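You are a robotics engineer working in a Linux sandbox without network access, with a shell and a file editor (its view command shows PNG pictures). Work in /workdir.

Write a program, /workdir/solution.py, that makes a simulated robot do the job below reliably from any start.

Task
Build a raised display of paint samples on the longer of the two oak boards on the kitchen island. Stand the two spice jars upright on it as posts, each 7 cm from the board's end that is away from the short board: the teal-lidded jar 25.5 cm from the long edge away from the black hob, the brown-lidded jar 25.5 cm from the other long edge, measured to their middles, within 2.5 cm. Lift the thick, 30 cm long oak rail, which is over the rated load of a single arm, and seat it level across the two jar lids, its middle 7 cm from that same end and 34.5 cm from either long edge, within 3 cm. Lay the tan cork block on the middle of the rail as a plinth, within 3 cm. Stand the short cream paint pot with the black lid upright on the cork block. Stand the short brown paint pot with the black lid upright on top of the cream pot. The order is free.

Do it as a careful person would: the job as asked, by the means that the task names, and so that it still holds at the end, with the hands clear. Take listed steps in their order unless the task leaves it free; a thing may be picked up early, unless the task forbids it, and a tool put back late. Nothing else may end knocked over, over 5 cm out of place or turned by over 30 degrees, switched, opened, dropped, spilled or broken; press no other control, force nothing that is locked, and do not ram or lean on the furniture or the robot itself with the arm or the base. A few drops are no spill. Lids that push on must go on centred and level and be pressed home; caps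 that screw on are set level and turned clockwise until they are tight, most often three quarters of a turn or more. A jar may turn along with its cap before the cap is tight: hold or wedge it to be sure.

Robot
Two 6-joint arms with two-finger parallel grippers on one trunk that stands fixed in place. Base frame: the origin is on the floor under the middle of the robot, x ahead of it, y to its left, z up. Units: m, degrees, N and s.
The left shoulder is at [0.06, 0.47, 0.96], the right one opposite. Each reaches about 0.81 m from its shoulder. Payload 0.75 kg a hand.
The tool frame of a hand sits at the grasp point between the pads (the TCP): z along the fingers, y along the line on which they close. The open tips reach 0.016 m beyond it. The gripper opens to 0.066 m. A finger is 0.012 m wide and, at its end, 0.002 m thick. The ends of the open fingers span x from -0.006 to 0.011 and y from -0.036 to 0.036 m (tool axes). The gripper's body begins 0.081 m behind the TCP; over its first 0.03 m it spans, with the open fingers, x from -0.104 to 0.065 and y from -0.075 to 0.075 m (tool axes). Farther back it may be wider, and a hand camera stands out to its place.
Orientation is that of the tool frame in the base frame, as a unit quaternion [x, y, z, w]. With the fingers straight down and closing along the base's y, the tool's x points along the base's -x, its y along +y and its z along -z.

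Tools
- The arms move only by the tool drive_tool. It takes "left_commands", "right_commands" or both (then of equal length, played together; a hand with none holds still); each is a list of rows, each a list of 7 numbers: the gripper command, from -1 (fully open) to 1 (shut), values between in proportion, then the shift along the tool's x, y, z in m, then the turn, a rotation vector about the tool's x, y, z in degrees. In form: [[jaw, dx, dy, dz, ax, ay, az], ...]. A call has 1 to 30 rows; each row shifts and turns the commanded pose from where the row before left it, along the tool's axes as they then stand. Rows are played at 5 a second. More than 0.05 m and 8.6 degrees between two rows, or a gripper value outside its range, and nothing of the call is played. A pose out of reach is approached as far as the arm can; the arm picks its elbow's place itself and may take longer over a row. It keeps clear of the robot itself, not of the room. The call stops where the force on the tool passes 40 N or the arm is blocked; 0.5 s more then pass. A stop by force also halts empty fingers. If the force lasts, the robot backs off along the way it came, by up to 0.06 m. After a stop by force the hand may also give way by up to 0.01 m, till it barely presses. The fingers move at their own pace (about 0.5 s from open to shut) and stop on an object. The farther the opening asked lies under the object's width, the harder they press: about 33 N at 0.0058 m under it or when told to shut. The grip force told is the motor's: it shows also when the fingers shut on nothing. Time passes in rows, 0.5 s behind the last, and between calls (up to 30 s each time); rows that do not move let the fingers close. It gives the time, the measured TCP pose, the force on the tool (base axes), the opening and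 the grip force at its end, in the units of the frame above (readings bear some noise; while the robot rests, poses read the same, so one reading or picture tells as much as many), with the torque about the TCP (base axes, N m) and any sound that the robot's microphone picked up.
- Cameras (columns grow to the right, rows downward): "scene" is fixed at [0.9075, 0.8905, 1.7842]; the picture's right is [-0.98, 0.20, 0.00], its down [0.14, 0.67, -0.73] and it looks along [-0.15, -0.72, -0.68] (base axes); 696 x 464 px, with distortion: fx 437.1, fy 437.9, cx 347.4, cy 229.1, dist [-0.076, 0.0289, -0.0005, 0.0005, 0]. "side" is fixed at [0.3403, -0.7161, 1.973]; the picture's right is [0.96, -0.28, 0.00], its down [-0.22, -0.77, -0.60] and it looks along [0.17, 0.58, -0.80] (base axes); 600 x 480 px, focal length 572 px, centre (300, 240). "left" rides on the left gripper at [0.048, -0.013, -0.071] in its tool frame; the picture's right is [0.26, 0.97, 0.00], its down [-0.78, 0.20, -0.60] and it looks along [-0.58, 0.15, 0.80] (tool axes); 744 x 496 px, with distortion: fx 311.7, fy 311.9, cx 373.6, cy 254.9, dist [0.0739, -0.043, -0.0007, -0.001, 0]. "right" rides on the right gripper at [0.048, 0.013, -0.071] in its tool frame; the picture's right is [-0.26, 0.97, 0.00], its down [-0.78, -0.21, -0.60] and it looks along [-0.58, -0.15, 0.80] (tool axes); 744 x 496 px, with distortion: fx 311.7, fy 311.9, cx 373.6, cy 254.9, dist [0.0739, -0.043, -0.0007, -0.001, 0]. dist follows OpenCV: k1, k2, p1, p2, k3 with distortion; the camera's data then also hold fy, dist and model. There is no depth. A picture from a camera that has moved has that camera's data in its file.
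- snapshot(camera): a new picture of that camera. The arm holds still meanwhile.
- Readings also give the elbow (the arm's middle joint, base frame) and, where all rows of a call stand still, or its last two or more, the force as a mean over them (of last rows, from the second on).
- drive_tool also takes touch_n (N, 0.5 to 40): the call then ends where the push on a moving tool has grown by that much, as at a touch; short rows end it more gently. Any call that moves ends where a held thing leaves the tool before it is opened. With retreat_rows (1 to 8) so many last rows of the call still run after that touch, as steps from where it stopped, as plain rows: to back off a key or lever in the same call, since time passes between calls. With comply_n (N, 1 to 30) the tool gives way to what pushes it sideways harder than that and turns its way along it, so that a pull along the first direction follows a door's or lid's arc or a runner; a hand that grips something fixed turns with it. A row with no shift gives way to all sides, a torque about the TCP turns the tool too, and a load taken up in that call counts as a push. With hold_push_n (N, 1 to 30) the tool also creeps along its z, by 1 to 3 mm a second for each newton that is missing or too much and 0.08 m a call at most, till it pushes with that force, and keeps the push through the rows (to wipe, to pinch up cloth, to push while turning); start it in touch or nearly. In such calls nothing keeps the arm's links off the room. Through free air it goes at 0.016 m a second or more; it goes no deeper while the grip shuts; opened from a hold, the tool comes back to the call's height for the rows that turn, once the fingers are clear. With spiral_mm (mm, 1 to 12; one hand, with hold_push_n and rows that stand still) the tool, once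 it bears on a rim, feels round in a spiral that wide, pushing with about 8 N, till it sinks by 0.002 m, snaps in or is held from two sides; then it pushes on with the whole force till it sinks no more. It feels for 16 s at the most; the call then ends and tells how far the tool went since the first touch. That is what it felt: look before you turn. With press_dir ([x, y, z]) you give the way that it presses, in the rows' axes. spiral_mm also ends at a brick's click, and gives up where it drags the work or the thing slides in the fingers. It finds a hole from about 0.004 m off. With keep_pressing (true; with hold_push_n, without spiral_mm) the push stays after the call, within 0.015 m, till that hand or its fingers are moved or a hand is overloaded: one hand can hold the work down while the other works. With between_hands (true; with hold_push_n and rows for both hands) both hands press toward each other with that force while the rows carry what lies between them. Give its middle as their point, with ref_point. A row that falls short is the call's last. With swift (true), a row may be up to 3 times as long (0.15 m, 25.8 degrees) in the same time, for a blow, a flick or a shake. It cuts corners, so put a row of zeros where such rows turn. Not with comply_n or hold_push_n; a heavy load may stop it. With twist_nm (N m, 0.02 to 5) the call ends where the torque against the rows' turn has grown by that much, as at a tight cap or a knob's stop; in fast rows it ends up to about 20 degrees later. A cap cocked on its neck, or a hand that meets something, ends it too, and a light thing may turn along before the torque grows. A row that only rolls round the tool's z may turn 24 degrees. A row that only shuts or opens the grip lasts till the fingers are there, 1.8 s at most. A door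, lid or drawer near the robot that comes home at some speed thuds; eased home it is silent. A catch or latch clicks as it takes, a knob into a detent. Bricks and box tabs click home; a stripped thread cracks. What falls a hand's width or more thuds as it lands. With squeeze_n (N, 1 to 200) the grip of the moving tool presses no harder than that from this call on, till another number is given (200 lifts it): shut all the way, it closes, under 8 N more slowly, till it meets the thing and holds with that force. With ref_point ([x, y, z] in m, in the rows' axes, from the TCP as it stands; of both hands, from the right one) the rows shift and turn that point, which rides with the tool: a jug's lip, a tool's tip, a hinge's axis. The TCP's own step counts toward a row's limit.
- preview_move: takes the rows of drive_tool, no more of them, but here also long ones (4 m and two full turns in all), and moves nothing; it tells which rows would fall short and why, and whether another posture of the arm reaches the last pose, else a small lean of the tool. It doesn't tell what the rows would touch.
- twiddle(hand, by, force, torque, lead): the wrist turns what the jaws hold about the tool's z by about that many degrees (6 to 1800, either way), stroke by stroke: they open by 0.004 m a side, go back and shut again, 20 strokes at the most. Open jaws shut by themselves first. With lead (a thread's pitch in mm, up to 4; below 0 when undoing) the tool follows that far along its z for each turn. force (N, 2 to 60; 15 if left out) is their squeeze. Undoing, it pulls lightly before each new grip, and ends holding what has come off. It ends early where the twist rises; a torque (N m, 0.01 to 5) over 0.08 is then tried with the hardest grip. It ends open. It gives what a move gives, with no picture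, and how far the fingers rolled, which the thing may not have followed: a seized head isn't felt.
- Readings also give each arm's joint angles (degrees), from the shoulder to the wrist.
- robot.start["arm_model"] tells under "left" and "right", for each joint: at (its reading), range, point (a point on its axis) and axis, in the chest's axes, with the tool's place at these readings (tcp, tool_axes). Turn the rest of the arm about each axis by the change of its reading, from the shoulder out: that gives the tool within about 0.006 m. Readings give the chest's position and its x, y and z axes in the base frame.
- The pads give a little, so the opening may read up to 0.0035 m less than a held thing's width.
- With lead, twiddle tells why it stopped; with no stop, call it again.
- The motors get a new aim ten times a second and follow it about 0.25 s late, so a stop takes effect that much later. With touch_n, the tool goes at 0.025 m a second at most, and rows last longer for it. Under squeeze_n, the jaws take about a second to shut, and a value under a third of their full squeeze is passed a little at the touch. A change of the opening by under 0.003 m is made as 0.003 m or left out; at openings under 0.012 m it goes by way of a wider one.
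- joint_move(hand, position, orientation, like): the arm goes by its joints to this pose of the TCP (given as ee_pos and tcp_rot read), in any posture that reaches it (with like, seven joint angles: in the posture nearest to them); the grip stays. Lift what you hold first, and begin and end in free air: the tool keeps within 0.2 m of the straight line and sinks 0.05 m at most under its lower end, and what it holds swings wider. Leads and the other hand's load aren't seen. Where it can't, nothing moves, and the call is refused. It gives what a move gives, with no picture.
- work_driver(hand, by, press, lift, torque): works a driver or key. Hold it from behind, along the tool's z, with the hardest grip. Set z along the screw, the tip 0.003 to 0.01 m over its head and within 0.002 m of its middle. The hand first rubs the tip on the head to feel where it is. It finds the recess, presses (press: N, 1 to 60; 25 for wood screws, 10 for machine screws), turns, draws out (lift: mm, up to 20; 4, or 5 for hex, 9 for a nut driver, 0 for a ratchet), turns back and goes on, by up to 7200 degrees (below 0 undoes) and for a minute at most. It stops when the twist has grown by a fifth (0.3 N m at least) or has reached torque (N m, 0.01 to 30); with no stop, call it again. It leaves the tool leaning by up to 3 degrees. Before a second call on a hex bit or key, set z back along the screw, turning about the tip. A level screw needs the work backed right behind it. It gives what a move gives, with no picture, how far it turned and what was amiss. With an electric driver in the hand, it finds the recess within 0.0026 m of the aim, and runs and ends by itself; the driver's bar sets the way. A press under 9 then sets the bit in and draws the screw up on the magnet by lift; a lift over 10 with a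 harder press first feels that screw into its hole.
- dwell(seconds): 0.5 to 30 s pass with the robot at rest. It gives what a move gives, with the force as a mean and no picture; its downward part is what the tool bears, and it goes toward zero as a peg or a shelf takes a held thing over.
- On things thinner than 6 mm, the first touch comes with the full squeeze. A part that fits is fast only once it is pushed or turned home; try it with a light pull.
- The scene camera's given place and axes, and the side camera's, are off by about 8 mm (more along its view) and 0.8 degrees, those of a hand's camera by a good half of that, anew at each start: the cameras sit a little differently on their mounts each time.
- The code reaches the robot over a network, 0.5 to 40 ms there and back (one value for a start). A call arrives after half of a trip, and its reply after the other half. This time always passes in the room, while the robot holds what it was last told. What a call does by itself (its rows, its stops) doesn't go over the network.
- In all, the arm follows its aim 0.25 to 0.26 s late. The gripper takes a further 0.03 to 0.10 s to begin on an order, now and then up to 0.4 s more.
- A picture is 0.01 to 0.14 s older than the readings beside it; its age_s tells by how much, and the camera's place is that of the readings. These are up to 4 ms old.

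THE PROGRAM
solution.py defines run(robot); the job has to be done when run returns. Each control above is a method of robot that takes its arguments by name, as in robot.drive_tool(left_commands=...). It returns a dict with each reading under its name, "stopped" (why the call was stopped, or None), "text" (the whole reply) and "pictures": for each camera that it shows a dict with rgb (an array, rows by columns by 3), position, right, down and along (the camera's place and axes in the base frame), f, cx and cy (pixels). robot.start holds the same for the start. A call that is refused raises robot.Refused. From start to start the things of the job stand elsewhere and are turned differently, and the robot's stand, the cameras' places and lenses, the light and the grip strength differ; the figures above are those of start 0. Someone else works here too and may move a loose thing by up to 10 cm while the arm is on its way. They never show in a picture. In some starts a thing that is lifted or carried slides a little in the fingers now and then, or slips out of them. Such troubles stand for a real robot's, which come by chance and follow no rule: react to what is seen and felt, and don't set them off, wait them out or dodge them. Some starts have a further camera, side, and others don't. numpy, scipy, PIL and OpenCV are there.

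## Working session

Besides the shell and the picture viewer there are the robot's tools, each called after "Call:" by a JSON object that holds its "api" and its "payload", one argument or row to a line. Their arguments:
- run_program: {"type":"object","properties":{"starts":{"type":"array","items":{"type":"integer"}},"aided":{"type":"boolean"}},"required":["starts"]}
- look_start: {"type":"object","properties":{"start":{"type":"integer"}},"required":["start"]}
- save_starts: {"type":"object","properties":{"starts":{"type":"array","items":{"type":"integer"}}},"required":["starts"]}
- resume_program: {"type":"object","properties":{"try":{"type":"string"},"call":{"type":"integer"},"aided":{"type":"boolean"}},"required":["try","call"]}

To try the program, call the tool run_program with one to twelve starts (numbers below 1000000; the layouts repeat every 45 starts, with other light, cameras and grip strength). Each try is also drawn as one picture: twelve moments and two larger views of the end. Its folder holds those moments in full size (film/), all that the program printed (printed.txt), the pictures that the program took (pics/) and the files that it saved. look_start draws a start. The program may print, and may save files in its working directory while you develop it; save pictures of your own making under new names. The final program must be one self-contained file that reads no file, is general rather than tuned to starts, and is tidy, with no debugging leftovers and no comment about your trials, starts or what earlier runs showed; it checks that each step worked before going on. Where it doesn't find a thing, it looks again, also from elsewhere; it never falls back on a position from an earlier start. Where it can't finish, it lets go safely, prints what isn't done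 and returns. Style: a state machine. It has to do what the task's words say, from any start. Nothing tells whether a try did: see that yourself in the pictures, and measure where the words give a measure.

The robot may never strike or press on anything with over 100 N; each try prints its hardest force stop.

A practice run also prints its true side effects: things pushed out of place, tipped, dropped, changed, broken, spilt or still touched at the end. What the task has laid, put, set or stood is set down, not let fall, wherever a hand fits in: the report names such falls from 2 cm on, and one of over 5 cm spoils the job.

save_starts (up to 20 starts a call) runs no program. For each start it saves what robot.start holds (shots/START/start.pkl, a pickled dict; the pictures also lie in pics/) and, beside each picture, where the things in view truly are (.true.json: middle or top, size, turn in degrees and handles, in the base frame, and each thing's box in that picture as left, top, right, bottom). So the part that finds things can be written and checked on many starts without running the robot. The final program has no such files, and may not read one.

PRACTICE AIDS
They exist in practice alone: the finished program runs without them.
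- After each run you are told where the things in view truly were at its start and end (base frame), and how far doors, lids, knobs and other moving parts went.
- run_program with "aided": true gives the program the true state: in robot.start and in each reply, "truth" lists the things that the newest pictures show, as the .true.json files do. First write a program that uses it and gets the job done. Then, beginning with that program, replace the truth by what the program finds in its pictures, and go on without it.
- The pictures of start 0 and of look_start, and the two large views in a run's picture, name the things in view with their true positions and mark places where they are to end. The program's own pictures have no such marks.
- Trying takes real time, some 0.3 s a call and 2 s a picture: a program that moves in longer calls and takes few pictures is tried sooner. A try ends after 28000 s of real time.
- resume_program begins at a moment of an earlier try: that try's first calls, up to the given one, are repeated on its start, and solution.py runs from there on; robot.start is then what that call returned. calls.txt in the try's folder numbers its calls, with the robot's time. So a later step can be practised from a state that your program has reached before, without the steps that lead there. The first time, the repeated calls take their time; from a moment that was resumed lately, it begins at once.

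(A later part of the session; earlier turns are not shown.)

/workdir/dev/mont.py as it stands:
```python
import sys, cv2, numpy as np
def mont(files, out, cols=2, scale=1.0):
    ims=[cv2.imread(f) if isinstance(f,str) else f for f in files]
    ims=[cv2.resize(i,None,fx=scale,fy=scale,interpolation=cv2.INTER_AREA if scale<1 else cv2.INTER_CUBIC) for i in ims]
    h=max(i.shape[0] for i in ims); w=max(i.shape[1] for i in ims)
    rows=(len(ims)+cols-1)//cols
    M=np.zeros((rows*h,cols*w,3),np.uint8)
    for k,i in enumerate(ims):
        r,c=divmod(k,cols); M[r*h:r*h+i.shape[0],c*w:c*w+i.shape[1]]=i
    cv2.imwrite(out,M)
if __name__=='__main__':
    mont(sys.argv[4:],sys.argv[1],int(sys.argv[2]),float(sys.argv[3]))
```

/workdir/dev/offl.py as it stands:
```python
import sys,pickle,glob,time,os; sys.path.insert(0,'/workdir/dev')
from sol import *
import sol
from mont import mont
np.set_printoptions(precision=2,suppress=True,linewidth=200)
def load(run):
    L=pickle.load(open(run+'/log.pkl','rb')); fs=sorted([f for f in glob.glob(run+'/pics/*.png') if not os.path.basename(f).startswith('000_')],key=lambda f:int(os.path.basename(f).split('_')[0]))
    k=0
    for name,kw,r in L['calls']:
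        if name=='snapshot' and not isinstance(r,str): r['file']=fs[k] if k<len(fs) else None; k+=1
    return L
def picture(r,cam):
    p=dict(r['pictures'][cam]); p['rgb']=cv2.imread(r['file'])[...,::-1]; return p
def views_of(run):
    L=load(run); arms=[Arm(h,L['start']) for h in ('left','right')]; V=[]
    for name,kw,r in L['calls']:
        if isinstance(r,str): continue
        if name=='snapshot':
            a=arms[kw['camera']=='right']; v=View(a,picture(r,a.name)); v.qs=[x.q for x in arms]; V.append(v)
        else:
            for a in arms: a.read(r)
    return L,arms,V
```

```bash
cd /workdir; cat dev/t_snaps.py dev/snaps.py dev/t_plan.py; grep -v "^\[[0-9]* [0-9]*s\]     " runs/011_start2/log.txt | cut -c1-220 | head -120
```

```text
from snaps import *
name=sys.argv[1]; kinds=sys.argv[2].split(',')
for run in sys.argv[3:]:
    for s,S,t,V,mid in snaps(run,kinds,name):
        t.pose=s['before']; t0=time.process_time()
        ok=S.refit_held(t,V) if s['kind']=='hold' else S.confirm(t,V)
        if t.pose is None: t.pose=s['before']
        print(run[-10:],os.path.basename(V[0].file)[:5],s['kind'],t.name[:7],ok,'%d %.2f'%judge(t,V,S.things),None if mid is None else ((t.middle-mid)*1000).round(1),'tilt %.0f'%(np.arccos(min(1,t.pose[2,2]))/DEG),'%.1fs'%(time.process_time()-t0))
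from cache import *
KEY={'tea':'spice','rai':'oak pl','cor':'cork','cre':'cream','cab':'white'}
def snaps(run,kinds=('confirm','hold'),name=''):
    """yields (record, scene, thing, views, true middle)"""
    L=load(run); shots=[(kw['camera'],r) for n,kw,r in L['calls'] if n=='snapshot']; f=open(run+'/snaps.pkl','rb'); arms={h:Arm(h,L['start']) for h in ('left','right')}
    while True:
        try: s=pickle.load(f)
        except EOFError: return
        if s['kind'] not in kinds or name not in s['thing']: continue
        S=Scene(); V=[]
        for t,p in zip(S.things,s['poses']): t.pose=p
        for d in s['views']:
            a=arms[d['arm']]; a.base,a.offsets,a.mount=d['cal']; a.gap=d['gap']; v=View(a,picture(shots[d['n']][1],a.name)); v.wood=d['wood']; v.file=shots[d['n']][1]['file']; V.append(v)
        t=[t for t in S.things if t.name==s['thing']][0]; s['after']=t.pose; mid=None
        if t.pose is None: t.pose=s['before']
        if s['truth'] and t.pose is not None:
            b=np.array([x for x in s['start_truth'] if x['name']=='long oak board'][0]['top'])-[.5353,.0124,0]; key=KEY.get(t.name[:3]) or ('spice' if 'jar' in t.name else 'brown')
            c=[np.array(x['centre'])-b for x in s['truth'] if x['name'].startswith(key)]
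            if c: mid=min(c,key=lambda p:norm(p-t.middle))+(.0015*UP if 'jar' in t.name else 0)
        yield s,S,t,V,mid
def label(im,*lines):
    for i,tx in enumerate(lines): cv2.putText(im,tx,(4,im.shape[0]-8-i*20),0,.6,(0,255,0),1,cv2.LINE_AA)
    return im
if __name__=='__main__':
    ims=[]
    for s,S,t,V,mid in snaps(sys.argv[1],name=sys.argv[2] if len(sys.argv)>2 else ''):
        for v in V[:2]:
            cs=[np.log(face_colours(t,p,v,S.things)+.1)@COLOUR_AXES for p in t.parts]
            ims.append(label(overlay(v,S.things)[:380,110:640].copy(),'%s %s %d %.2f'%(os.path.basename(v.file)[:-4],s['kind'],*judge(t,[v],S.things)),'wood %s'%v.wood.round(),*['%.2f %.2f %.2f'%tuple(np.median(c,0)) for c in cs if len(c)]))
    k=int(sys.argv[3]) if len(sys.argv)>3 else 0
    print(len(ims)); mont(ims[k:k+int(sys.argv[4]) if len(sys.argv)>4 else k+12],'../view/a.png',4,.75)
from cache import *
import json
def setup(k):
    st=pickle.load(open('/workdir/shots/%d/start.pkl'%k,'rb')); tr={}
    for f in glob.glob('/workdir/shots/%d/pics/*.true.json'%k):
        j=json.load(open(f)); j=j if isinstance(j,list) else j.get('things') or list(j.values())[0]
        for t in j: tr[t['name'],round(t.get('centre',[0,0])[1],2)]=t
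    tr=list(tr.values()); b=np.array([t for t in tr if t['name']=='long oak board'][0]['top'])-[.539,.01,0]
    T=truth_poses(tr); arms=[Arm(h,st) for h in ('left','right')]; S=Scene(); F=shift(-.0037,.0024)
    for a in arms: a.base=F@shift(*-b)@a.base; a.q=HOME
    for t,n in zip(S.things,SHORT): t.pose=F@T[n]
    return arms,S,Planner(arms,Display(S)),b
def desc(m):
    o=[]
    for a,g in m.grips.items():
        p,q=m.thing.pose@g,m.goal@g
        o.append('%s p%.0f h%.0f y%.0f>%.0f'%(a.name[0],np.arcsin(-q[2,2])/DEG,g[2,3]*1000,bearing(p[:,2])/DEG,bearing(q[:,2])/DEG))
    return ' '.join(o)
def simulate(arms,S,P,out):
    for i in range(12):
        if not P.display.unfinished(): break
        m=P.next_move(); c=P.plan(m.thing,shift(*m.goal[:3,3]) if m.thing is not S.rail else m.goal)[0]; d=desc(m); n=[]
        for a in arms:
            if a not in m.grips and a.q is not HOME: P.route(a,HOME); a.q=HOME
        for a,p in m.tools(m.thing.pose,STANDOFF).items(): n.append(len(P.route(a,a.solve(p))))
        if len(m.grips)==1:
            a.q=a.solve(m.tools(shift(z=LIFT)@m.thing.pose)[a]); n.append(len(P.route(a,a.solve(m.tools(shift(z=LIFT)@m.goal)[a]),m)))
        m.thing.pose=m.goal
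        for a,p in m.tools(m.goal,STANDOFF).items(): a.q=a.solve(p)
        out.append('%s%s %.1f %s %s|'%(m.thing.name[:4],' PARK' if m.thing in P.display.unfinished() else '',c,d,''.join(map(str,n))))
if __name__=='__main__':
  for k in map(int,sys.argv[1:]):
    arms,S,P,b=setup(k); t0=time.process_time(); out=[]; cp=S.cream_pot.foot[:2]
    try: simulate(arms,S,P,out)
    except Trouble as e: out.append('TROUBLE %s'%e)
    print(k,b[:2],cp,'%.0fs'%(time.process_time()-t0),*out,flush=True)
[0 0s] STATE calibrate
[58 62s]   search {} cable drum [222.5   1.7   0. ] yaw 0 tilt 0.0 err [ 1.2 -0.7  0. ] truetilt 0 (1321, 0.09)
[58 62s]   search {} rail [221.6   1.5 110. ] yaw 90 tilt 0.0 err [ 0.3 -0.9  0. ] truetilt 0 (1820, 0.36)
[58 62s]   search {} teal-lidded jar [ 41.6 211.    0. ] yaw 0 tilt 0.0 err [ 0.3 -1.4  1.5] truetilt 0 (1216, 0.96)
[58 62s]   search {} brown-lidded jar [  42.6 -208.7    0. ] yaw 0 tilt 0.0 err [ 1.3 -1.1  1.5] truetilt 0 (1075, 0.85)
[58 62s]   search {} cork block [ 51.  301.8   0. ] yaw -0 tilt 0.0 err [-0.3 -0.6 -0.3] truetilt 0 (806, 0.18)
[58 62s]   search {} cream pot [132.7 189.2   0. ] yaw 0 tilt 0.0 err [ 0.4 -1.2 -0. ] truetilt 0 (955, 0.8)
[58 62s]   search {} brown pot [  62.6 -299.     0. ] yaw 0 tilt 0.0 err [ 1.3 -1.4 -0. ] truetilt 0 (737, 0.83)
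[59 97s] STATE choose
[59 97s]   MOVE teal-lidded jar [63.5 90.   0. ] left p60 y-30>-40
[59 97s] STATE approach
[62 102s]   confirm True teal-lidded jar [ 43. 211.   0.] yaw 0 tilt 0.0 err [ 1.7 -1.4  1.5] truetilt 0 (102, 0.91)
[62 102s] STATE grasp
[65 106s]   confirm True teal-lidded jar [ 43.4 210.9   0. ] yaw 0 tilt 0.0 err [ 2.1 -1.5  1.5] truetilt 0 (102, 0.9)
[73 113s]   confirm True teal-lidded jar [ 44.5 209.6   0. ] yaw 0 tilt 0.0 err [ 3.2 -2.8  1.5] truetilt 0 (86, 0.87)
[75 116s] STATE lift
[79 120s]   hold True teal-lidded jar [ 45.7 208.6  21.3] yaw -0 tilt 0.4 err [ 1.1 -1.6  1.8] truetilt 1 (True, [60.0, 0.87], np.float64(0.4)) gap [0.0416] dgrip [ 1.2 -0.9 -0.9]
[79 120s] STATE carry
[82 124s]   hold True teal-lidded jar [63.8 92.3 21.3] yaw -10 tilt 0.5 err [ 0.2 -0.8  1.8] truetilt 1 (True, [61.0, 0.79], np.float64(0.5)) gap [0.0416] dgrip [ 1.1 -0.9  0.3]
[82 124s] STATE set_down
[85 127s]   hold True teal-lidded jar [63.9 91.3  9. ] yaw -10 tilt 0.3 err [ 0.3 -0.2  1.5] truetilt 0 (True, [61.0, 0.82], np.float64(1.2)) gap [0.0416] dgrip [ 0.3  0.  -0. ]
[88 132s] STATE withdraw
[92 139s]   confirm True teal-lidded jar [65.9 89.3  0. ] yaw -10 tilt 0.0 err [ 1.6 -1.1  1.5] truetilt 0 (103, 0.92)
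[92 139s] STATE choose
[92 139s]   MOVE brown-lidded jar [ 63.5 -90.    0. ] right p50 y24>47
[92 139s] STATE approach
[97 150s]   confirm True brown-lidded jar [  43.  -208.5    0. ] yaw 0 tilt 0.0 err [ 1.7 -0.9  1.5] truetilt 0 (104, 0.84)
[97 150s] STATE grasp
[100 154s]   confirm True brown-lidded jar [  42.9 -208.3    0. ] yaw 0 tilt 0.0 err [ 1.6 -0.7  1.5] truetilt 0 (85, 0.84)
[103 158s]   confirm True brown-lidded jar [  42.6 -208.5    0. ] yaw 0 tilt 0.0 err [ 1.3 -0.9  1.5] truetilt 0 (82, 0.82)
[104 160s] STATE lift
[108 164s]   hold True brown-lidded jar [  46.9 -206.3   20.2] yaw -0 tilt 0.2 err [ 3.7 -1.6  2.7] truetilt 0 (True, [68.0, 0.86], np.float64(1.1)) gap [0.0414] dgrip [-2.4 -0.8 -1.1]
[108 164s] STATE carry
[111 168s]   hold True brown-lidded jar [ 66.4 -88.3  22.1] yaw 23 tilt 0.2 err [4.9 0.2 3.6] truetilt 0 (True, [74.0, 0.89], np.float64(1.8)) gap [0.0414] dgrip [-2.5 -0.4 -1.1]
[111 168s] STATE set_down
[115 172s]   hold True brown-lidded jar [ 61.9 -89.7   7.3] yaw 23 tilt 0.4 err [4.9 1.1 3.8] truetilt 0 (True, [74.0, 0.88], np.float64(2.5)) gap [0.0414] dgrip [ 0.  -0.4 -0.1]
[118 177s] STATE withdraw
[122 184s]   confirm True brown-lidded jar [ 62.2 -87.4   0. ] yaw 23 tilt 0.0 err [1.9 0.2 1.5] truetilt 0 (97, 0.89)
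[122 184s] STATE choose
[122 184s]   MOVE rail [ 64.    0.9 103. ] left p5 y-85>-86 right p5 y65>64
[122 184s] STATE approach
[129 203s]   confirm True rail [223.    2.6 110. ] yaw 90 tilt 0.0 err [1.7 0.2 0. ] truetilt 0 (111, 0.88)
[129 203s] STATE grasp
[135 209s]   confirm True rail [222.8   4.1 110. ] yaw 90 tilt 0.0 err [1.5 1.7 0. ] truetilt 0 (108, 0.83)
[140 213s]   confirm True rail [222.4   3.1 110. ] yaw 90 tilt 0.0 err [1.1 0.7 0. ] truetilt 0 (69, 0.8)
[145 218s] STATE lift
[150 223s]   hold True rail [224.    0.8 123. ] yaw 89 tilt 0.5 err [-0.1 -1.7  0. ] truetilt 1 (True, [47.0, 0.67], np.float64(0.5)) gap [0.0405, 0.0407] dgrip [2.6 1.1 0. ] [ 2.6 -1.4 -0.2]
[150 223s] STATE carry
[154 229s]   hold True rail [ 66.2   2.8 120.5] yaw 89 tilt 0.3 err [ 1.8 -3.6 -1.5] truetilt 1 (True, [49.0, 0.63], np.float64(0.3)) gap [0.0407, 0.0403] dgrip [-0.2  0.3  0.1] [1.1 1.9 2.6]
[154 229s] STATE set_down
[159 233s]   hold False rail [ 65.8 -10.5 104.3] yaw 89 tilt 5.4 err [  0.6 -16.9  -9.8] truetilt 1 (True, [90.0, 0.51], np.float64(5.4)) gap [0.0407, 0.0401] dgrip [12.8 -1.1  6.4] [12.3 -1.6 10.3]
[159 233s] STATE carry
[163 236s]   hold True rail [ 65.5   4.8 121.3] yaw 89 tilt 3.0 err [  0.2 -12.7  -7.7] truetilt 6 (True, [90.0, 0.49], np.float64(3.0)) gap [0.0407, 0.0401] dgrip [-3.6  0.6 -2.2] [-3.7  1.6 -2.4]
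[163 236s] STATE set_down
[168 241s]   hold False rail [ 61.9  -3.8 109.7] yaw 87 tilt 4.7 err [ -3.1 -18.1 -10.4] truetilt 4 (True, [91.0, 0.51], np.float64(4.7)) gap [0.0407, 0.04] dgrip [6.  1.6 1.7] [ 5.8 -9.1  3.4]
[168 241s] STATE carry
[172 245s]   hold True rail [ 66.2   5.  121.1] yaw 91 tilt 2.2 err [ -0.4 -14.3  -9.9] truetilt 9 (True, [92.0, 0.55], np.float64(2.2)) gap [0.0407, 0.04] dgrip [-4.4 -2.4 -0.3] [-4.3  6.5 -0.8]
[172 245s] STATE set_down
[177 249s]   hold True rail [ 64.3   3.7 113.4] yaw 89 tilt 2.2 err [ -0.3 -11.7  -7.6] truetilt 6 (True, [93.0, 0.5], np.float64(2.2)) gap [0.0407, 0.04] dgrip [-3.2 -0.  -2. ] [-2.8  1.  -1.8]
[182 259s] STATE withdraw
[187 267s]   confirm True rail [ 60.1   1.5 103. ] yaw 86 tilt 0.0 err [ 0.8 -3.9  0. ] truetilt 0 (62, 0.77)
[187 267s] STATE choose
[187 267s]   MOVE cork block [ 60.1   1.5 143. ] left p35 y-0>-90
[187 267s] STATE approach
[194 288s]   confirm True cork block [ 49.3 302.4   0. ] yaw 0 tilt 0.0 err [-2.   0.  -0.3] truetilt 0 (65, 0.68)
[194 288s] STATE grasp
[199 293s]   confirm True cork block [ 49.7 302.6   0. ] yaw -0 tilt 0.0 err [-1.6  0.2 -0.3] truetilt 0 (65, 0.68)
[202 298s]   confirm True cork block [ 48.3 302.8   0. ] yaw -0 tilt 0.0 err [-3.   0.4 -0.3] truetilt 0 (26, 0.44)
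[206 302s] STATE lift
[210 307s]   hold False cork block [ 54.9 302.1  25.3] yaw -1 tilt 6.4 err [ 1.  -1.3  3. ] truetilt 1 (True, [44.0, 0.63], np.float64(6.4)) gap [0.0571] dgrip [-4.8 -0.3 -4.2]
[210 307s] STATE carry
[210 307s] PRINT Trouble in carry: no way was found to set the cork block down
[210 307s] STATE recover
[211 308s] STATE lift
[213 312s] PRINT Trouble in lift: stopped in row 8 (left hand): the held thing left the tool; the commanded pose is now the measured one
[213 312s] STATE recover
[214 313s]   LOSE cork block [ 53.1 301.4  43.7] yaw -1 tilt 6.7 err [-0.8 -2.  21.4] truetilt 1 (53, 0.14)
[214 313s] STATE withdraw
[219 322s] STATE choose
[219 322s] STATE find
[229 343s]   search {} cork block [ 52.1 301.4   0. ] yaw 4 tilt 0.0 err [-0.2 -1.  -0.3] truetilt 0 (268, 0.89)
[229 343s] STATE choose
[229 343s]   MOVE cork block [ 60.1   1.5 143. ] left p35 y4>-90
[229 343s] STATE approach
[234 355s]   confirm True cork block [ 50.5 298.9   0. ] yaw 4 tilt 0.0 err [-1.8 -3.5 -0.3] truetilt 0 (65, 0.6)
[234 355s] STATE grasp
[237 359s]   confirm True cork block [ 50.3 302.9   0. ] yaw 3 tilt 0.0 err [-2.   0.5 -0.3] truetilt 0 (66, 0.71)
[240 363s]   confirm True cork block [ 50.7 298.1   0. ] yaw -3 tilt 0.0 err [-1.6 -4.3 -0.3] truetilt 0 (27, 0.56)
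[243 366s] STATE lift
[247 371s]   hold True cork block [ 52.9 290.8  23.9] yaw -3 tilt 0.4 err [-0.3 -2.5  2.6] truetilt 0 (True, [37.0, 0.73], np.float64(3.1)) gap [0.0571] dgrip [-1.1  3.6 -3.2]
[247 371s] STATE carry
[252 388s]   hold True cork block [ 59.4   3.3 163.9] yaw -90 tilt 0.5 err [-2.1  0.9  2.6] truetilt 0 (True, [37.0, 0.78], np.float64(3.4)) gap [0.0571] dgrip [ 2.5  0.8 -0. ]
[252 388s] STATE set_down
[255 391s]   hold True cork block [ 60.5   1.7 153.6] yaw -90 tilt 0.5 err [-1.9  0.3  2.3] truetilt 1 (True, [37.0, 0.77], np.float64(3.1)) gap [0.0571] dgrip [-0.7 -0.1  0.1]
[258 396s] STATE withdraw
[262 404s]   confirm True cork block [ 63.6   0.4 143. ] yaw -85 tilt 0.0 err [ 2.3  1.  -0.2] truetilt 0 (68, 0.79)
[262 404s] STATE choose
[262 404s]   MOVE cream pot [ 63.6   0.4 170.5] left p35 y-57>-47
[262 404s] STATE approach
[266 410s]   confirm True cream pot [132.4 190.7   0. ] yaw 0 tilt 0.0 err [ 0.1  0.3 -0. ] truetilt 0 (99, 0.76)
[266 410s] STATE grasp
[269 413s]   confirm True cream pot [132.4 190.7   0. ] yaw 0 tilt 0.0 err [ 0.1  0.3 -0. ] truetilt 0 (86, 0.82)
[272 417s]   confirm True cream pot [132.8 189.4   0. ] yaw 0 tilt 0.0 err [ 0.5 -1.  -0. ] truetilt 0 (84, 0.73)
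[274 420s] STATE lift
[278 424s]   hold False cream pot [137.3 183.5   3.6] yaw -0 tilt 4.6 err [ 2.9 -4.3 -0.5] truetilt 2 (True, [54.0, 0.79], np.float64(4.6)) gap [0.0387] dgrip [-2.1  1.3 13.1]
[278 424s] STATE carry
[284 438s]   hold True cream pot [ 61.9   1.9 195.5] yaw 10 tilt 0.3 err [ 3.5 -2.4 -0.5] truetilt 0 (True, [54.0, 0.82], np.float64(2.0)) gap [0.038] dgrip [ 0.3 -1.8 -1.5]
[284 438s] STATE set_down
[288 442s]   hold True cream pot [ 63.7   0.4 180.8] yaw 10 tilt 0.3 err [ 3.3 -2.  -0.2] truetilt 0 (True, [54.0, 0.79], np.float64(2.2)) gap [0.038] dgrip [-0.  -0.1 -0.4]
[291 447s] STATE withdraw
[295 454s]   confirm True cream pot [ 62.8  -0.6 170.5] yaw 10 tilt 0.0 err [ 1.5 -3.  -0.5] truetilt 0 (99, 0.83)
[295 454s] STATE choose
[295 454s]   MOVE brown pot [ 62.8  -0.6 218.5] right p25 y13>52
[295 454s] STATE approach
[299 464s]   confirm True brown pot [  63.5 -298.9    0. ] yaw 0 tilt 0.0 err [ 2.2 -1.3 -0. ] truetilt 0 (75, 0.86)
[299 464s] STATE grasp
[304 470s]   confirm True brown pot [  61.4 -299.2    0. ] yaw 0 tilt 0.0 err [ 0.1 -1.6 -0. ] truetilt 0 (88, 0.69)
[307 474s]   confirm True brown pot [  62.  -298.8    0. ] yaw 0 tilt 0.0 err [ 0.7 -1.2 -0. ] truetilt 0 (82, 0.48)
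[308 476s] STATE lift
[312 480s]   hold True brown pot [  64.3 -298.6   21.8] yaw 0 tilt 0.2 err [ 1.9 -2.  -0.2] truetilt 0 (True, [50.0, 0.48], np.float64(1.7)) gap [0.0383] dgrip [-1.9  0.4  0.2]
```

View /workdir/start0/pics/000_scene.png

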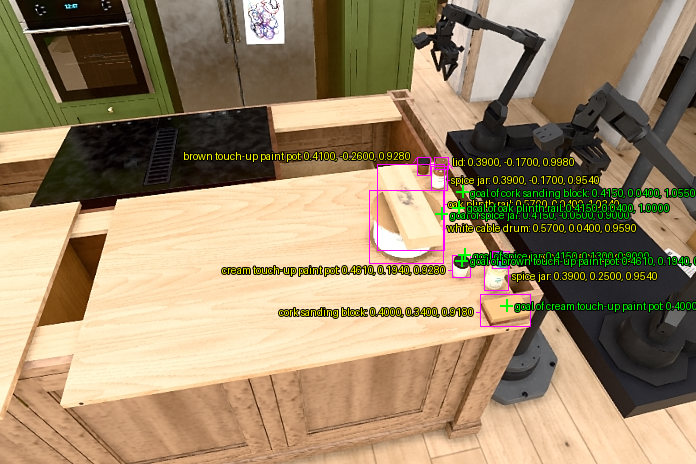

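```bash
cd /workdir; grep -v "^\[[0-9]* [0-9]*s\]     " runs/011_start2/log.txt | cut -c1-200 | sed -n 121,135p; cd dev; cat cache.py; python3 snaps.py ../runs/011_start2 "brown pot" 0 8
```

```text
[312 480s] STATE carry
[317 493s]   hold True brown pot [ 61.3   0.  240.4] yaw 39 tilt 0.1 err [ 1.  -1.3 -0.6] truetilt 0 (True, [49.0, 0.64], np.float64(2.6)) gap [0.0383] dgrip [ 0.2 -0.4  0.1]
[317 493s] STATE set_down
[321 497s]   hold False brown pot [ 62.3   1.5 170.9] yaw 39 tilt 0.2 err [ -1.    0.  -58.1] truetilt 0 (True, [34.0, 0.74], np.float64(1.2)) gap [0.0383] dgrip [ 0.5 -1.8 57.9]
[321 497s] STATE carry
[321 497s] PRINT Trouble in carry: the right arm finds no clear path
[321 497s] STATE recover
[322 499s] STATE lift
[326 503s] PRINT Trouble in lift: the brown pot cannot be made out in the hand
[326 503s] STATE recover
[327 504s] STATE lift
[331 509s] PRINT Trouble in lift: the brown pot cannot be made out in the hand
[331 509s] STATE recover
[332 510s] STATE lift
[336 514s] PRINT Trouble in lift: the brown pot cannot be made out in the hand
from offl import *
def cached(run):
    n=24 if "007_" in run else 28
    L,arms,V=views_of(run); f=run+'/cal.pkl'
    if not os.path.exists(f):
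        Calibration(arms,V[:n]).run(); pickle.dump([(a.base,a.offsets,a.mount) for a in arms],open(f,'wb'))
    for a,(b,o,m) in zip(arms,pickle.load(open(f,'rb'))): a.base,a.offsets,a.mount=b,o,m
    for v in V: v.locate()
    return L,arms,V
def framed(run):
    L,arms,V=cached(run); f=run+'/board.pkl'
    if not os.path.exists(f): pickle.dump(find_board(V[:28]),open(f,'wb'))
    B=pickle.load(open(f,'rb'))
    for a in arms: a.base=inv(B)@a.base
    for v in V: v.locate()
    return L,arms,V
def truth_poses(tr,b=None):
    if b is None: b=np.array([t for t in tr if t['name']=='long oak board'][0]['top'])-[.539,.01,0]
    T={'drum':shift(.225,0,0)}
    for t in tr:
        if 'centre' not in t: continue
        p=np.array(t['centre'])-b
        n={'spice jar':'teal jar' if p[1]>0 else 'brown jar','oak plinth rail':'rail','cork sanding block':'cork','cream touch-up paint pot':'cream pot','brown touch-up paint pot':'brown pot'}.get(t['name'])
        if n: T[n]=shift(*(p-[0,0,t['size'][2]/2]))@turn('z',t.get('yaw',0)*DEG)
    return T
SHORT=['drum','rail','teal jar','brown jar','cork','cream pot','brown pot']
def scene(run):
    L,arms,V=framed(run); T=truth_poses(L['start']['truth']); things=Scene().things
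    for t,n in zip(things,SHORT): t.pose=T[n]; t.true=T[n].copy()
    w={}
    for v in V: v.wood=w[v.arm]=measure_wood(v,things,w.get(v.arm,v.wood))
    return L,arms,V,things
def overlay(v,things,centre=None,r=.06,size=260):
    if centre is None: M=np.array([[1.,0,0],[0,1,0]]); im=v.rgb[...,::-1].copy()
    else:
        p,d=v.project(centre); s=size/2/(r*312/d); M=np.array([[s,0,size/2-s*p[0]],[0,s,size/2-s*p[1]]]); im=cv2.warpAffine(v.rgb[...,::-1],M,(size,size),flags=cv2.INTER_CUBIC)
    for t in things:
        if t.pose is None: continue
        for part in t.parts:
            for p in v.project(outline(t,part,v,things)[0])[0]@M[:,:2].T+M[:,2]: cv2.circle(im,(int(p[0]*16),int(p[1]*16)),14,(0,0,255),-1,cv2.LINE_AA,4)
    return im
10
```

View /workdir/view/a.png

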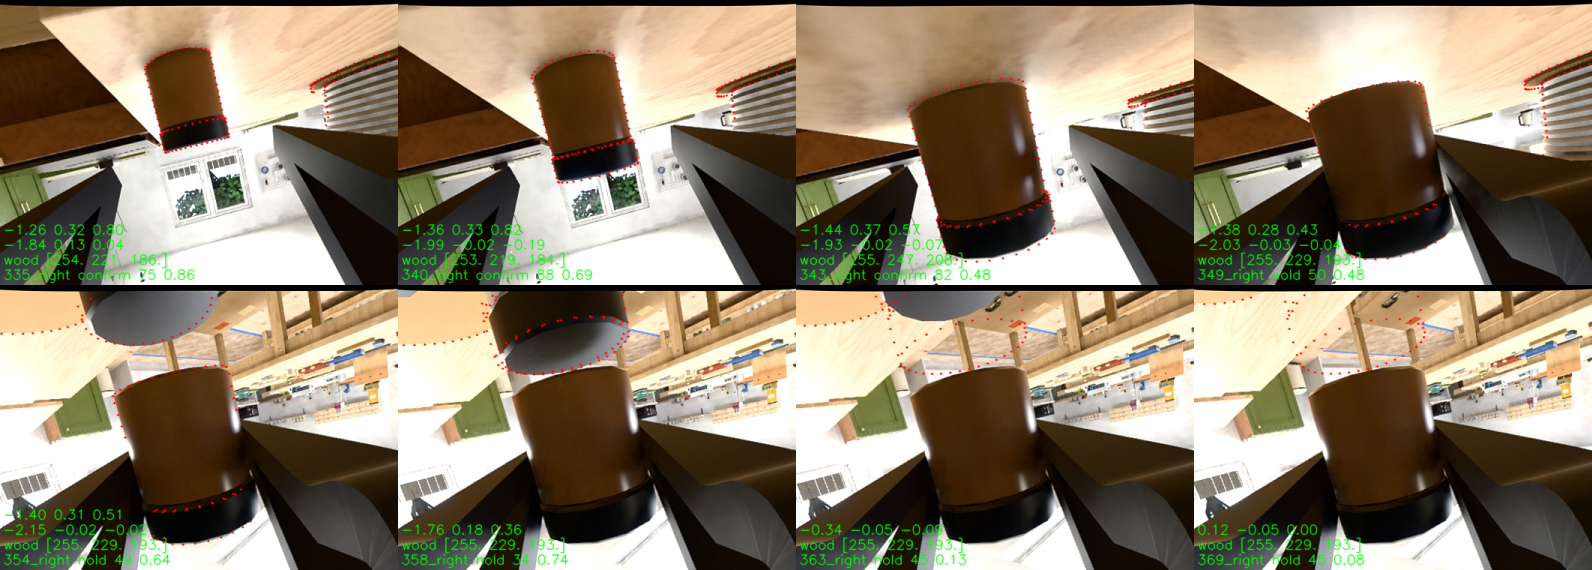

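```bash
cd /workdir/dev; python3 snaps.py ../runs/011_start2 "rail" 0 12; cp ../view/a.png ../view/b.png;  python3 snaps.py ../runs/011_start2 "cork" 0 12
```

```text
22
11
```

View /workdir/view/b.png

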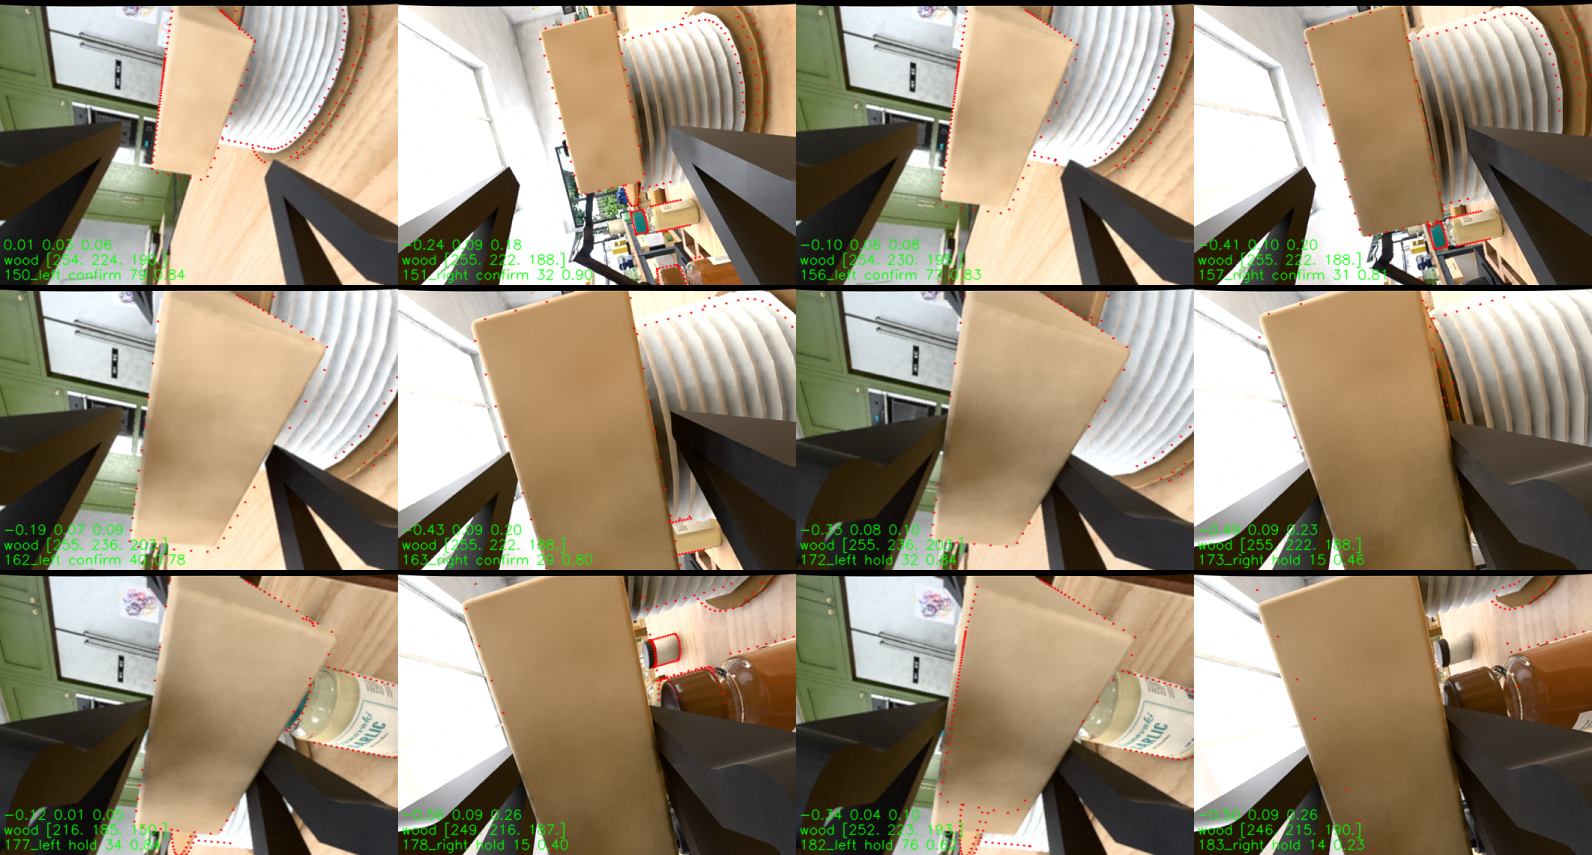

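View /workdir/view/a.png

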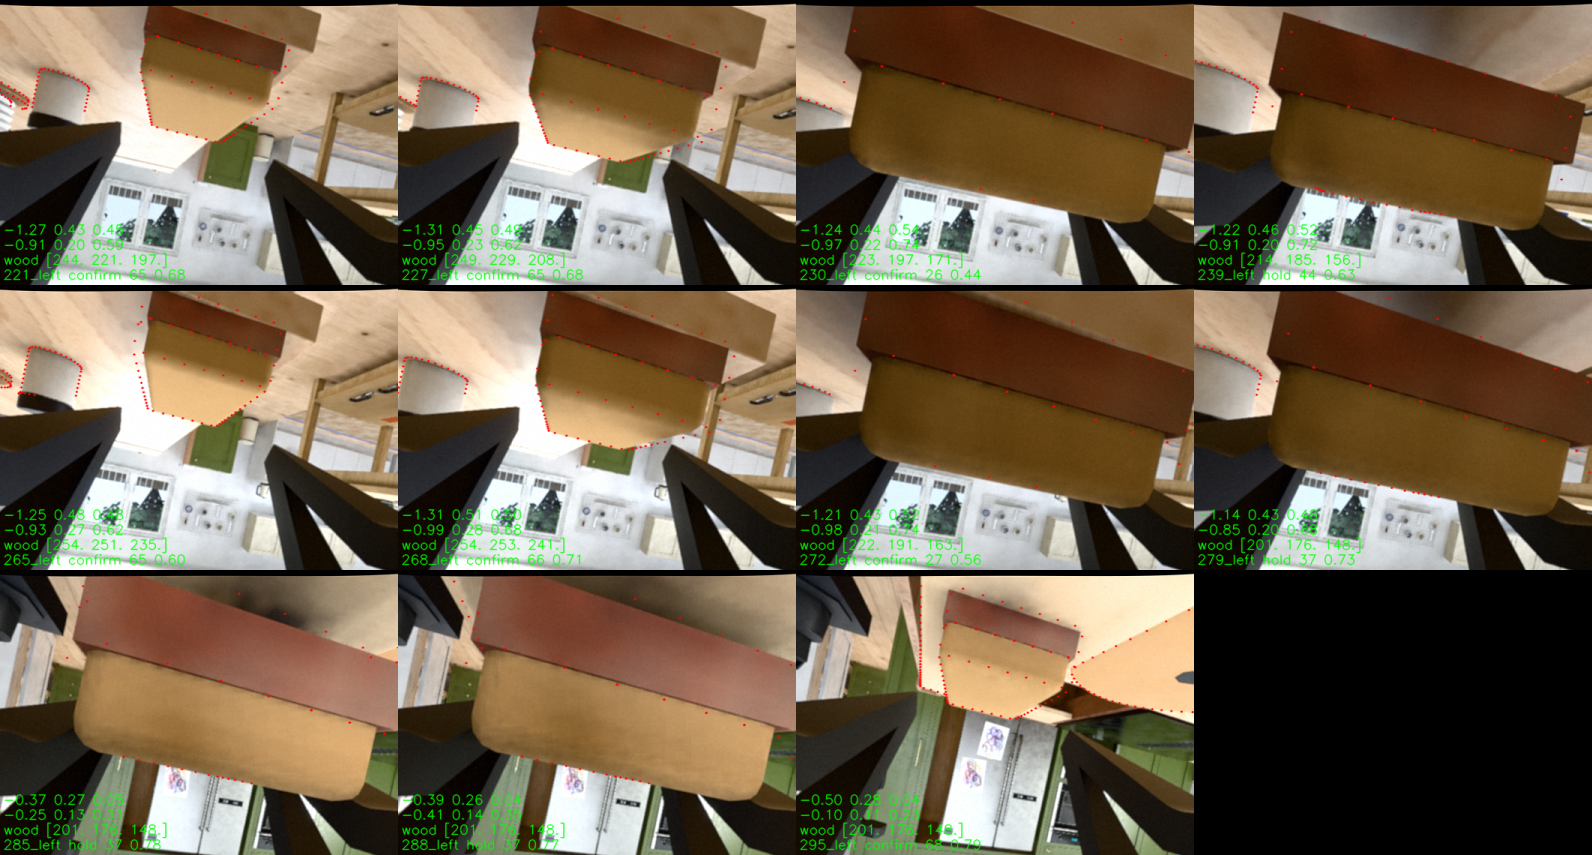

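```bash
cd /workdir; ls -la src dev | head -70; cat dev/offl.py; python3 - <<'E'
import pickle
L=pickle.load(open('/workdir/runs/011_start2/log.pkl','rb'))
for t in L['start']['truth']: print(t)
E
```

```text
dev:
total 8140
drwxr-xr-x  2 agent agent    4096 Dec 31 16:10 .
drwxr-xr-x 10 agent agent    4096 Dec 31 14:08 ..
-rw-r--r--  1 agent agent  329504 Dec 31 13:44 X.npy
-rw-r--r--  1 agent agent  485689 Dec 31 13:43 ba.pkl
-rw-r--r--  1 agent agent    3005 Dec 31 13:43 ba.py
-rwxr-xr-x  1 agent agent     152 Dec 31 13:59 build.sh
-rw-r--r--  1 agent agent    2121 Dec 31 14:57 cache.py
-rw-r--r--  1 agent agent    1575 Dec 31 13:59 exp1.py
-rw-r--r--  1 agent agent    1736 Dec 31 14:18 exp2.py
-rw-r--r--  1 agent agent    2076 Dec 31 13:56 fit2.py
-rw-r--r--  1 agent agent    2151 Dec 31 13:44 fitarm.py
-rw-r--r--  1 agent agent    1583 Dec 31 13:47 fric.py
-rw-r--r--  1 agent agent    2784 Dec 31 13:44 gauge.py
-rw-r--r--  1 agent agent    4254 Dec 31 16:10 hook.py
-rw-r--r--  1 agent agent    2028 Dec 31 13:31 kin.py
-rw-r--r--  1 agent agent     622 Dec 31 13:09 mont.py
-rw-r--r--  1 agent agent    1022 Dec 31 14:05 offl.py
-rw-r--r--  1 agent agent    2558 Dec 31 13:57 params.pkl
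-rw-r--r--  1 agent agent    1865 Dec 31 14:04 servo_stats.py
-rw-r--r--  1 agent agent    2994 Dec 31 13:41 sfm.py
-rw-r--r--  1 agent agent    2156 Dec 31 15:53 snaps.py
-rw-r--r--  1 agent agent   72253 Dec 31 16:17 sol.py
-rw-r--r--  1 agent agent     371 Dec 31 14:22 t_board.py
-rw-r--r--  1 agent agent    1067 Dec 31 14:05 t_cal.py
-rw-r--r--  1 agent agent     631 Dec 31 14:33 t_crops.py
-rw-r--r--  1 agent agent    2022 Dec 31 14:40 t_dims.py
-rw-r--r--  1 agent agent     810 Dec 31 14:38 t_fit.py
-rw-r--r--  1 agent agent     555 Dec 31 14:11 t_ortho.py
-rw-r--r--  1 agent agent    2060 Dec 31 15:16 t_plan.py
-rw-r--r--  1 agent agent     638 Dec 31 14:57 t_search.py
-rw-r--r--  1 agent agent     553 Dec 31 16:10 t_snaps.py
-rw-r--r--  1 agent agent     917 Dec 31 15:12 t_worst.py
-rw-r--r--  1 agent agent    1364 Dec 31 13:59 tail.py
-rw-r--r--  1 agent agent 6589491 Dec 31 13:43 tracks.pkl
-rw-r--r--  1 agent agent  723570 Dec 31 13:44 true_views.pkl

src:
total 92
drwxr-xr-x  2 agent agent  4096 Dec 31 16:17 .
drwxr-xr-x 10 agent agent  4096 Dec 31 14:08 ..
-rw-r--r--  1 agent agent 13189 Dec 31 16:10 1_arm.py
-rw-r--r--  1 agent agent  9621 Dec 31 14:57 2_view.py
-rw-r--r--  1 agent agent 20511 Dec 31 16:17 3_things.py
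-rw-r--r--  1 agent agent 16265 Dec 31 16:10 4_plan.py
-rw-r--r--  1 agent agent 12667 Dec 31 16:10 5_job.py
import sys,pickle,glob,time,os; sys.path.insert(0,'/workdir/dev')
from sol import *
import sol
from mont import mont
np.set_printoptions(precision=2,suppress=True,linewidth=200)
def load(run):
    L=pickle.load(open(run+'/log.pkl','rb')); fs=sorted([f for f in glob.glob(run+'/pics/*.png') if not os.path.basename(f).startswith('000_')],key=lambda f:int(os.path.basename(f).split('_')[0]))
    k=0
    for name,kw,r in L['calls']:
        if name=='snapshot' and not isinstance(r,str): r['file']=fs[k] if k<len(fs) else None; k+=1
    return L
def picture(r,cam):
    p=dict(r['pictures'][cam]); p['rgb']=cv2.imread(r['file'])[...,::-1]; return p
def views_of(run):
    L=load(run); arms=[Arm(h,L['start']) for h in ('left','right')]; V=[]
    for name,kw,r in L['calls']:
        if isinstance(r,str): continue
        if name=='snapshot':
            a=arms[kw['camera']=='right']; v=View(a,picture(r,a.name)); v.qs=[x.q for x in arms]; V.append(v)
        else:
            for a in arms: a.read(r)
    return L,arms,V
{'name': 'spice jar', 'centre': [0.44, 0.25, 0.954], 'size': [0.043, 0.043, 0.1], 'yaw': -180.0, 'tilt': 0, 'foot_top_z': [0.904, 1.004]}
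{'name': 'long oak board', 'top': [0.934, 0.05, 0.904], 'size': [0.96, 0.56], 'yaw': -180.0}
{'name': 'spice jar', 'centre': [0.44, -0.17, 0.954], 'size': [0.043, 0.043, 0.1], 'yaw': -180.0, 'tilt': 0, 'foot_top_z': [0.904, 1.004]}
{'name': 'oak plinth rail', 'centre': [0.62, 0.04, 1.034], 'size': [0.3, 0.09, 0.04], 'yaw': -90.0, 'tilt': 0, 'foot_top_z': [1.014, 1.054]}
{'name': 'cork sanding block', 'centre': [0.45, 0.34, 0.918], 'size': [0.1, 0.058, 0.028], 'yaw': -180.0, 'tilt': 0, 'foot_top_z': [0.904, 0.932]}
{'name': 'cream touch-up paint pot', 'centre': [0.531, 0.228, 0.928], 'size': [0.042, 0.042, 0.048], 'yaw': -20.0, 'tilt': 0, 'foot_top_z': [0.904, 0.952]}
{'name': 'brown touch-up paint pot', 'centre': [0.46, -0.26, 0.928], 'size': [0.042, 0.042, 0.048], 'yaw': -180.0, 'tilt': 0, 'foot_top_z': [0.904, 0.952]}
{'name': 'lid', 'centre': [0.44, 0.25, 0.998], 'size': [0.039, 0.039, 0.018], 'yaw': 180.0, 'tilt': 0, 'foot_top_z': [0.989, 1.007]}
{'name': 'lid', 'centre': [0.44, -0.17, 0.998], 'size': [0.039, 0.039, 0.018], 'yaw': 180.0, 'tilt': 0, 'foot_top_z': [0.989, 1.007]}
{'name': 'white cable drum', 'centre': [0.62, 0.04, 0.959], 'size': [0.196, 0.196, 0.11], 'yaw': 180.0, 'tilt': 0, 'foot_top_z': [0.904, 1.014]}
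```

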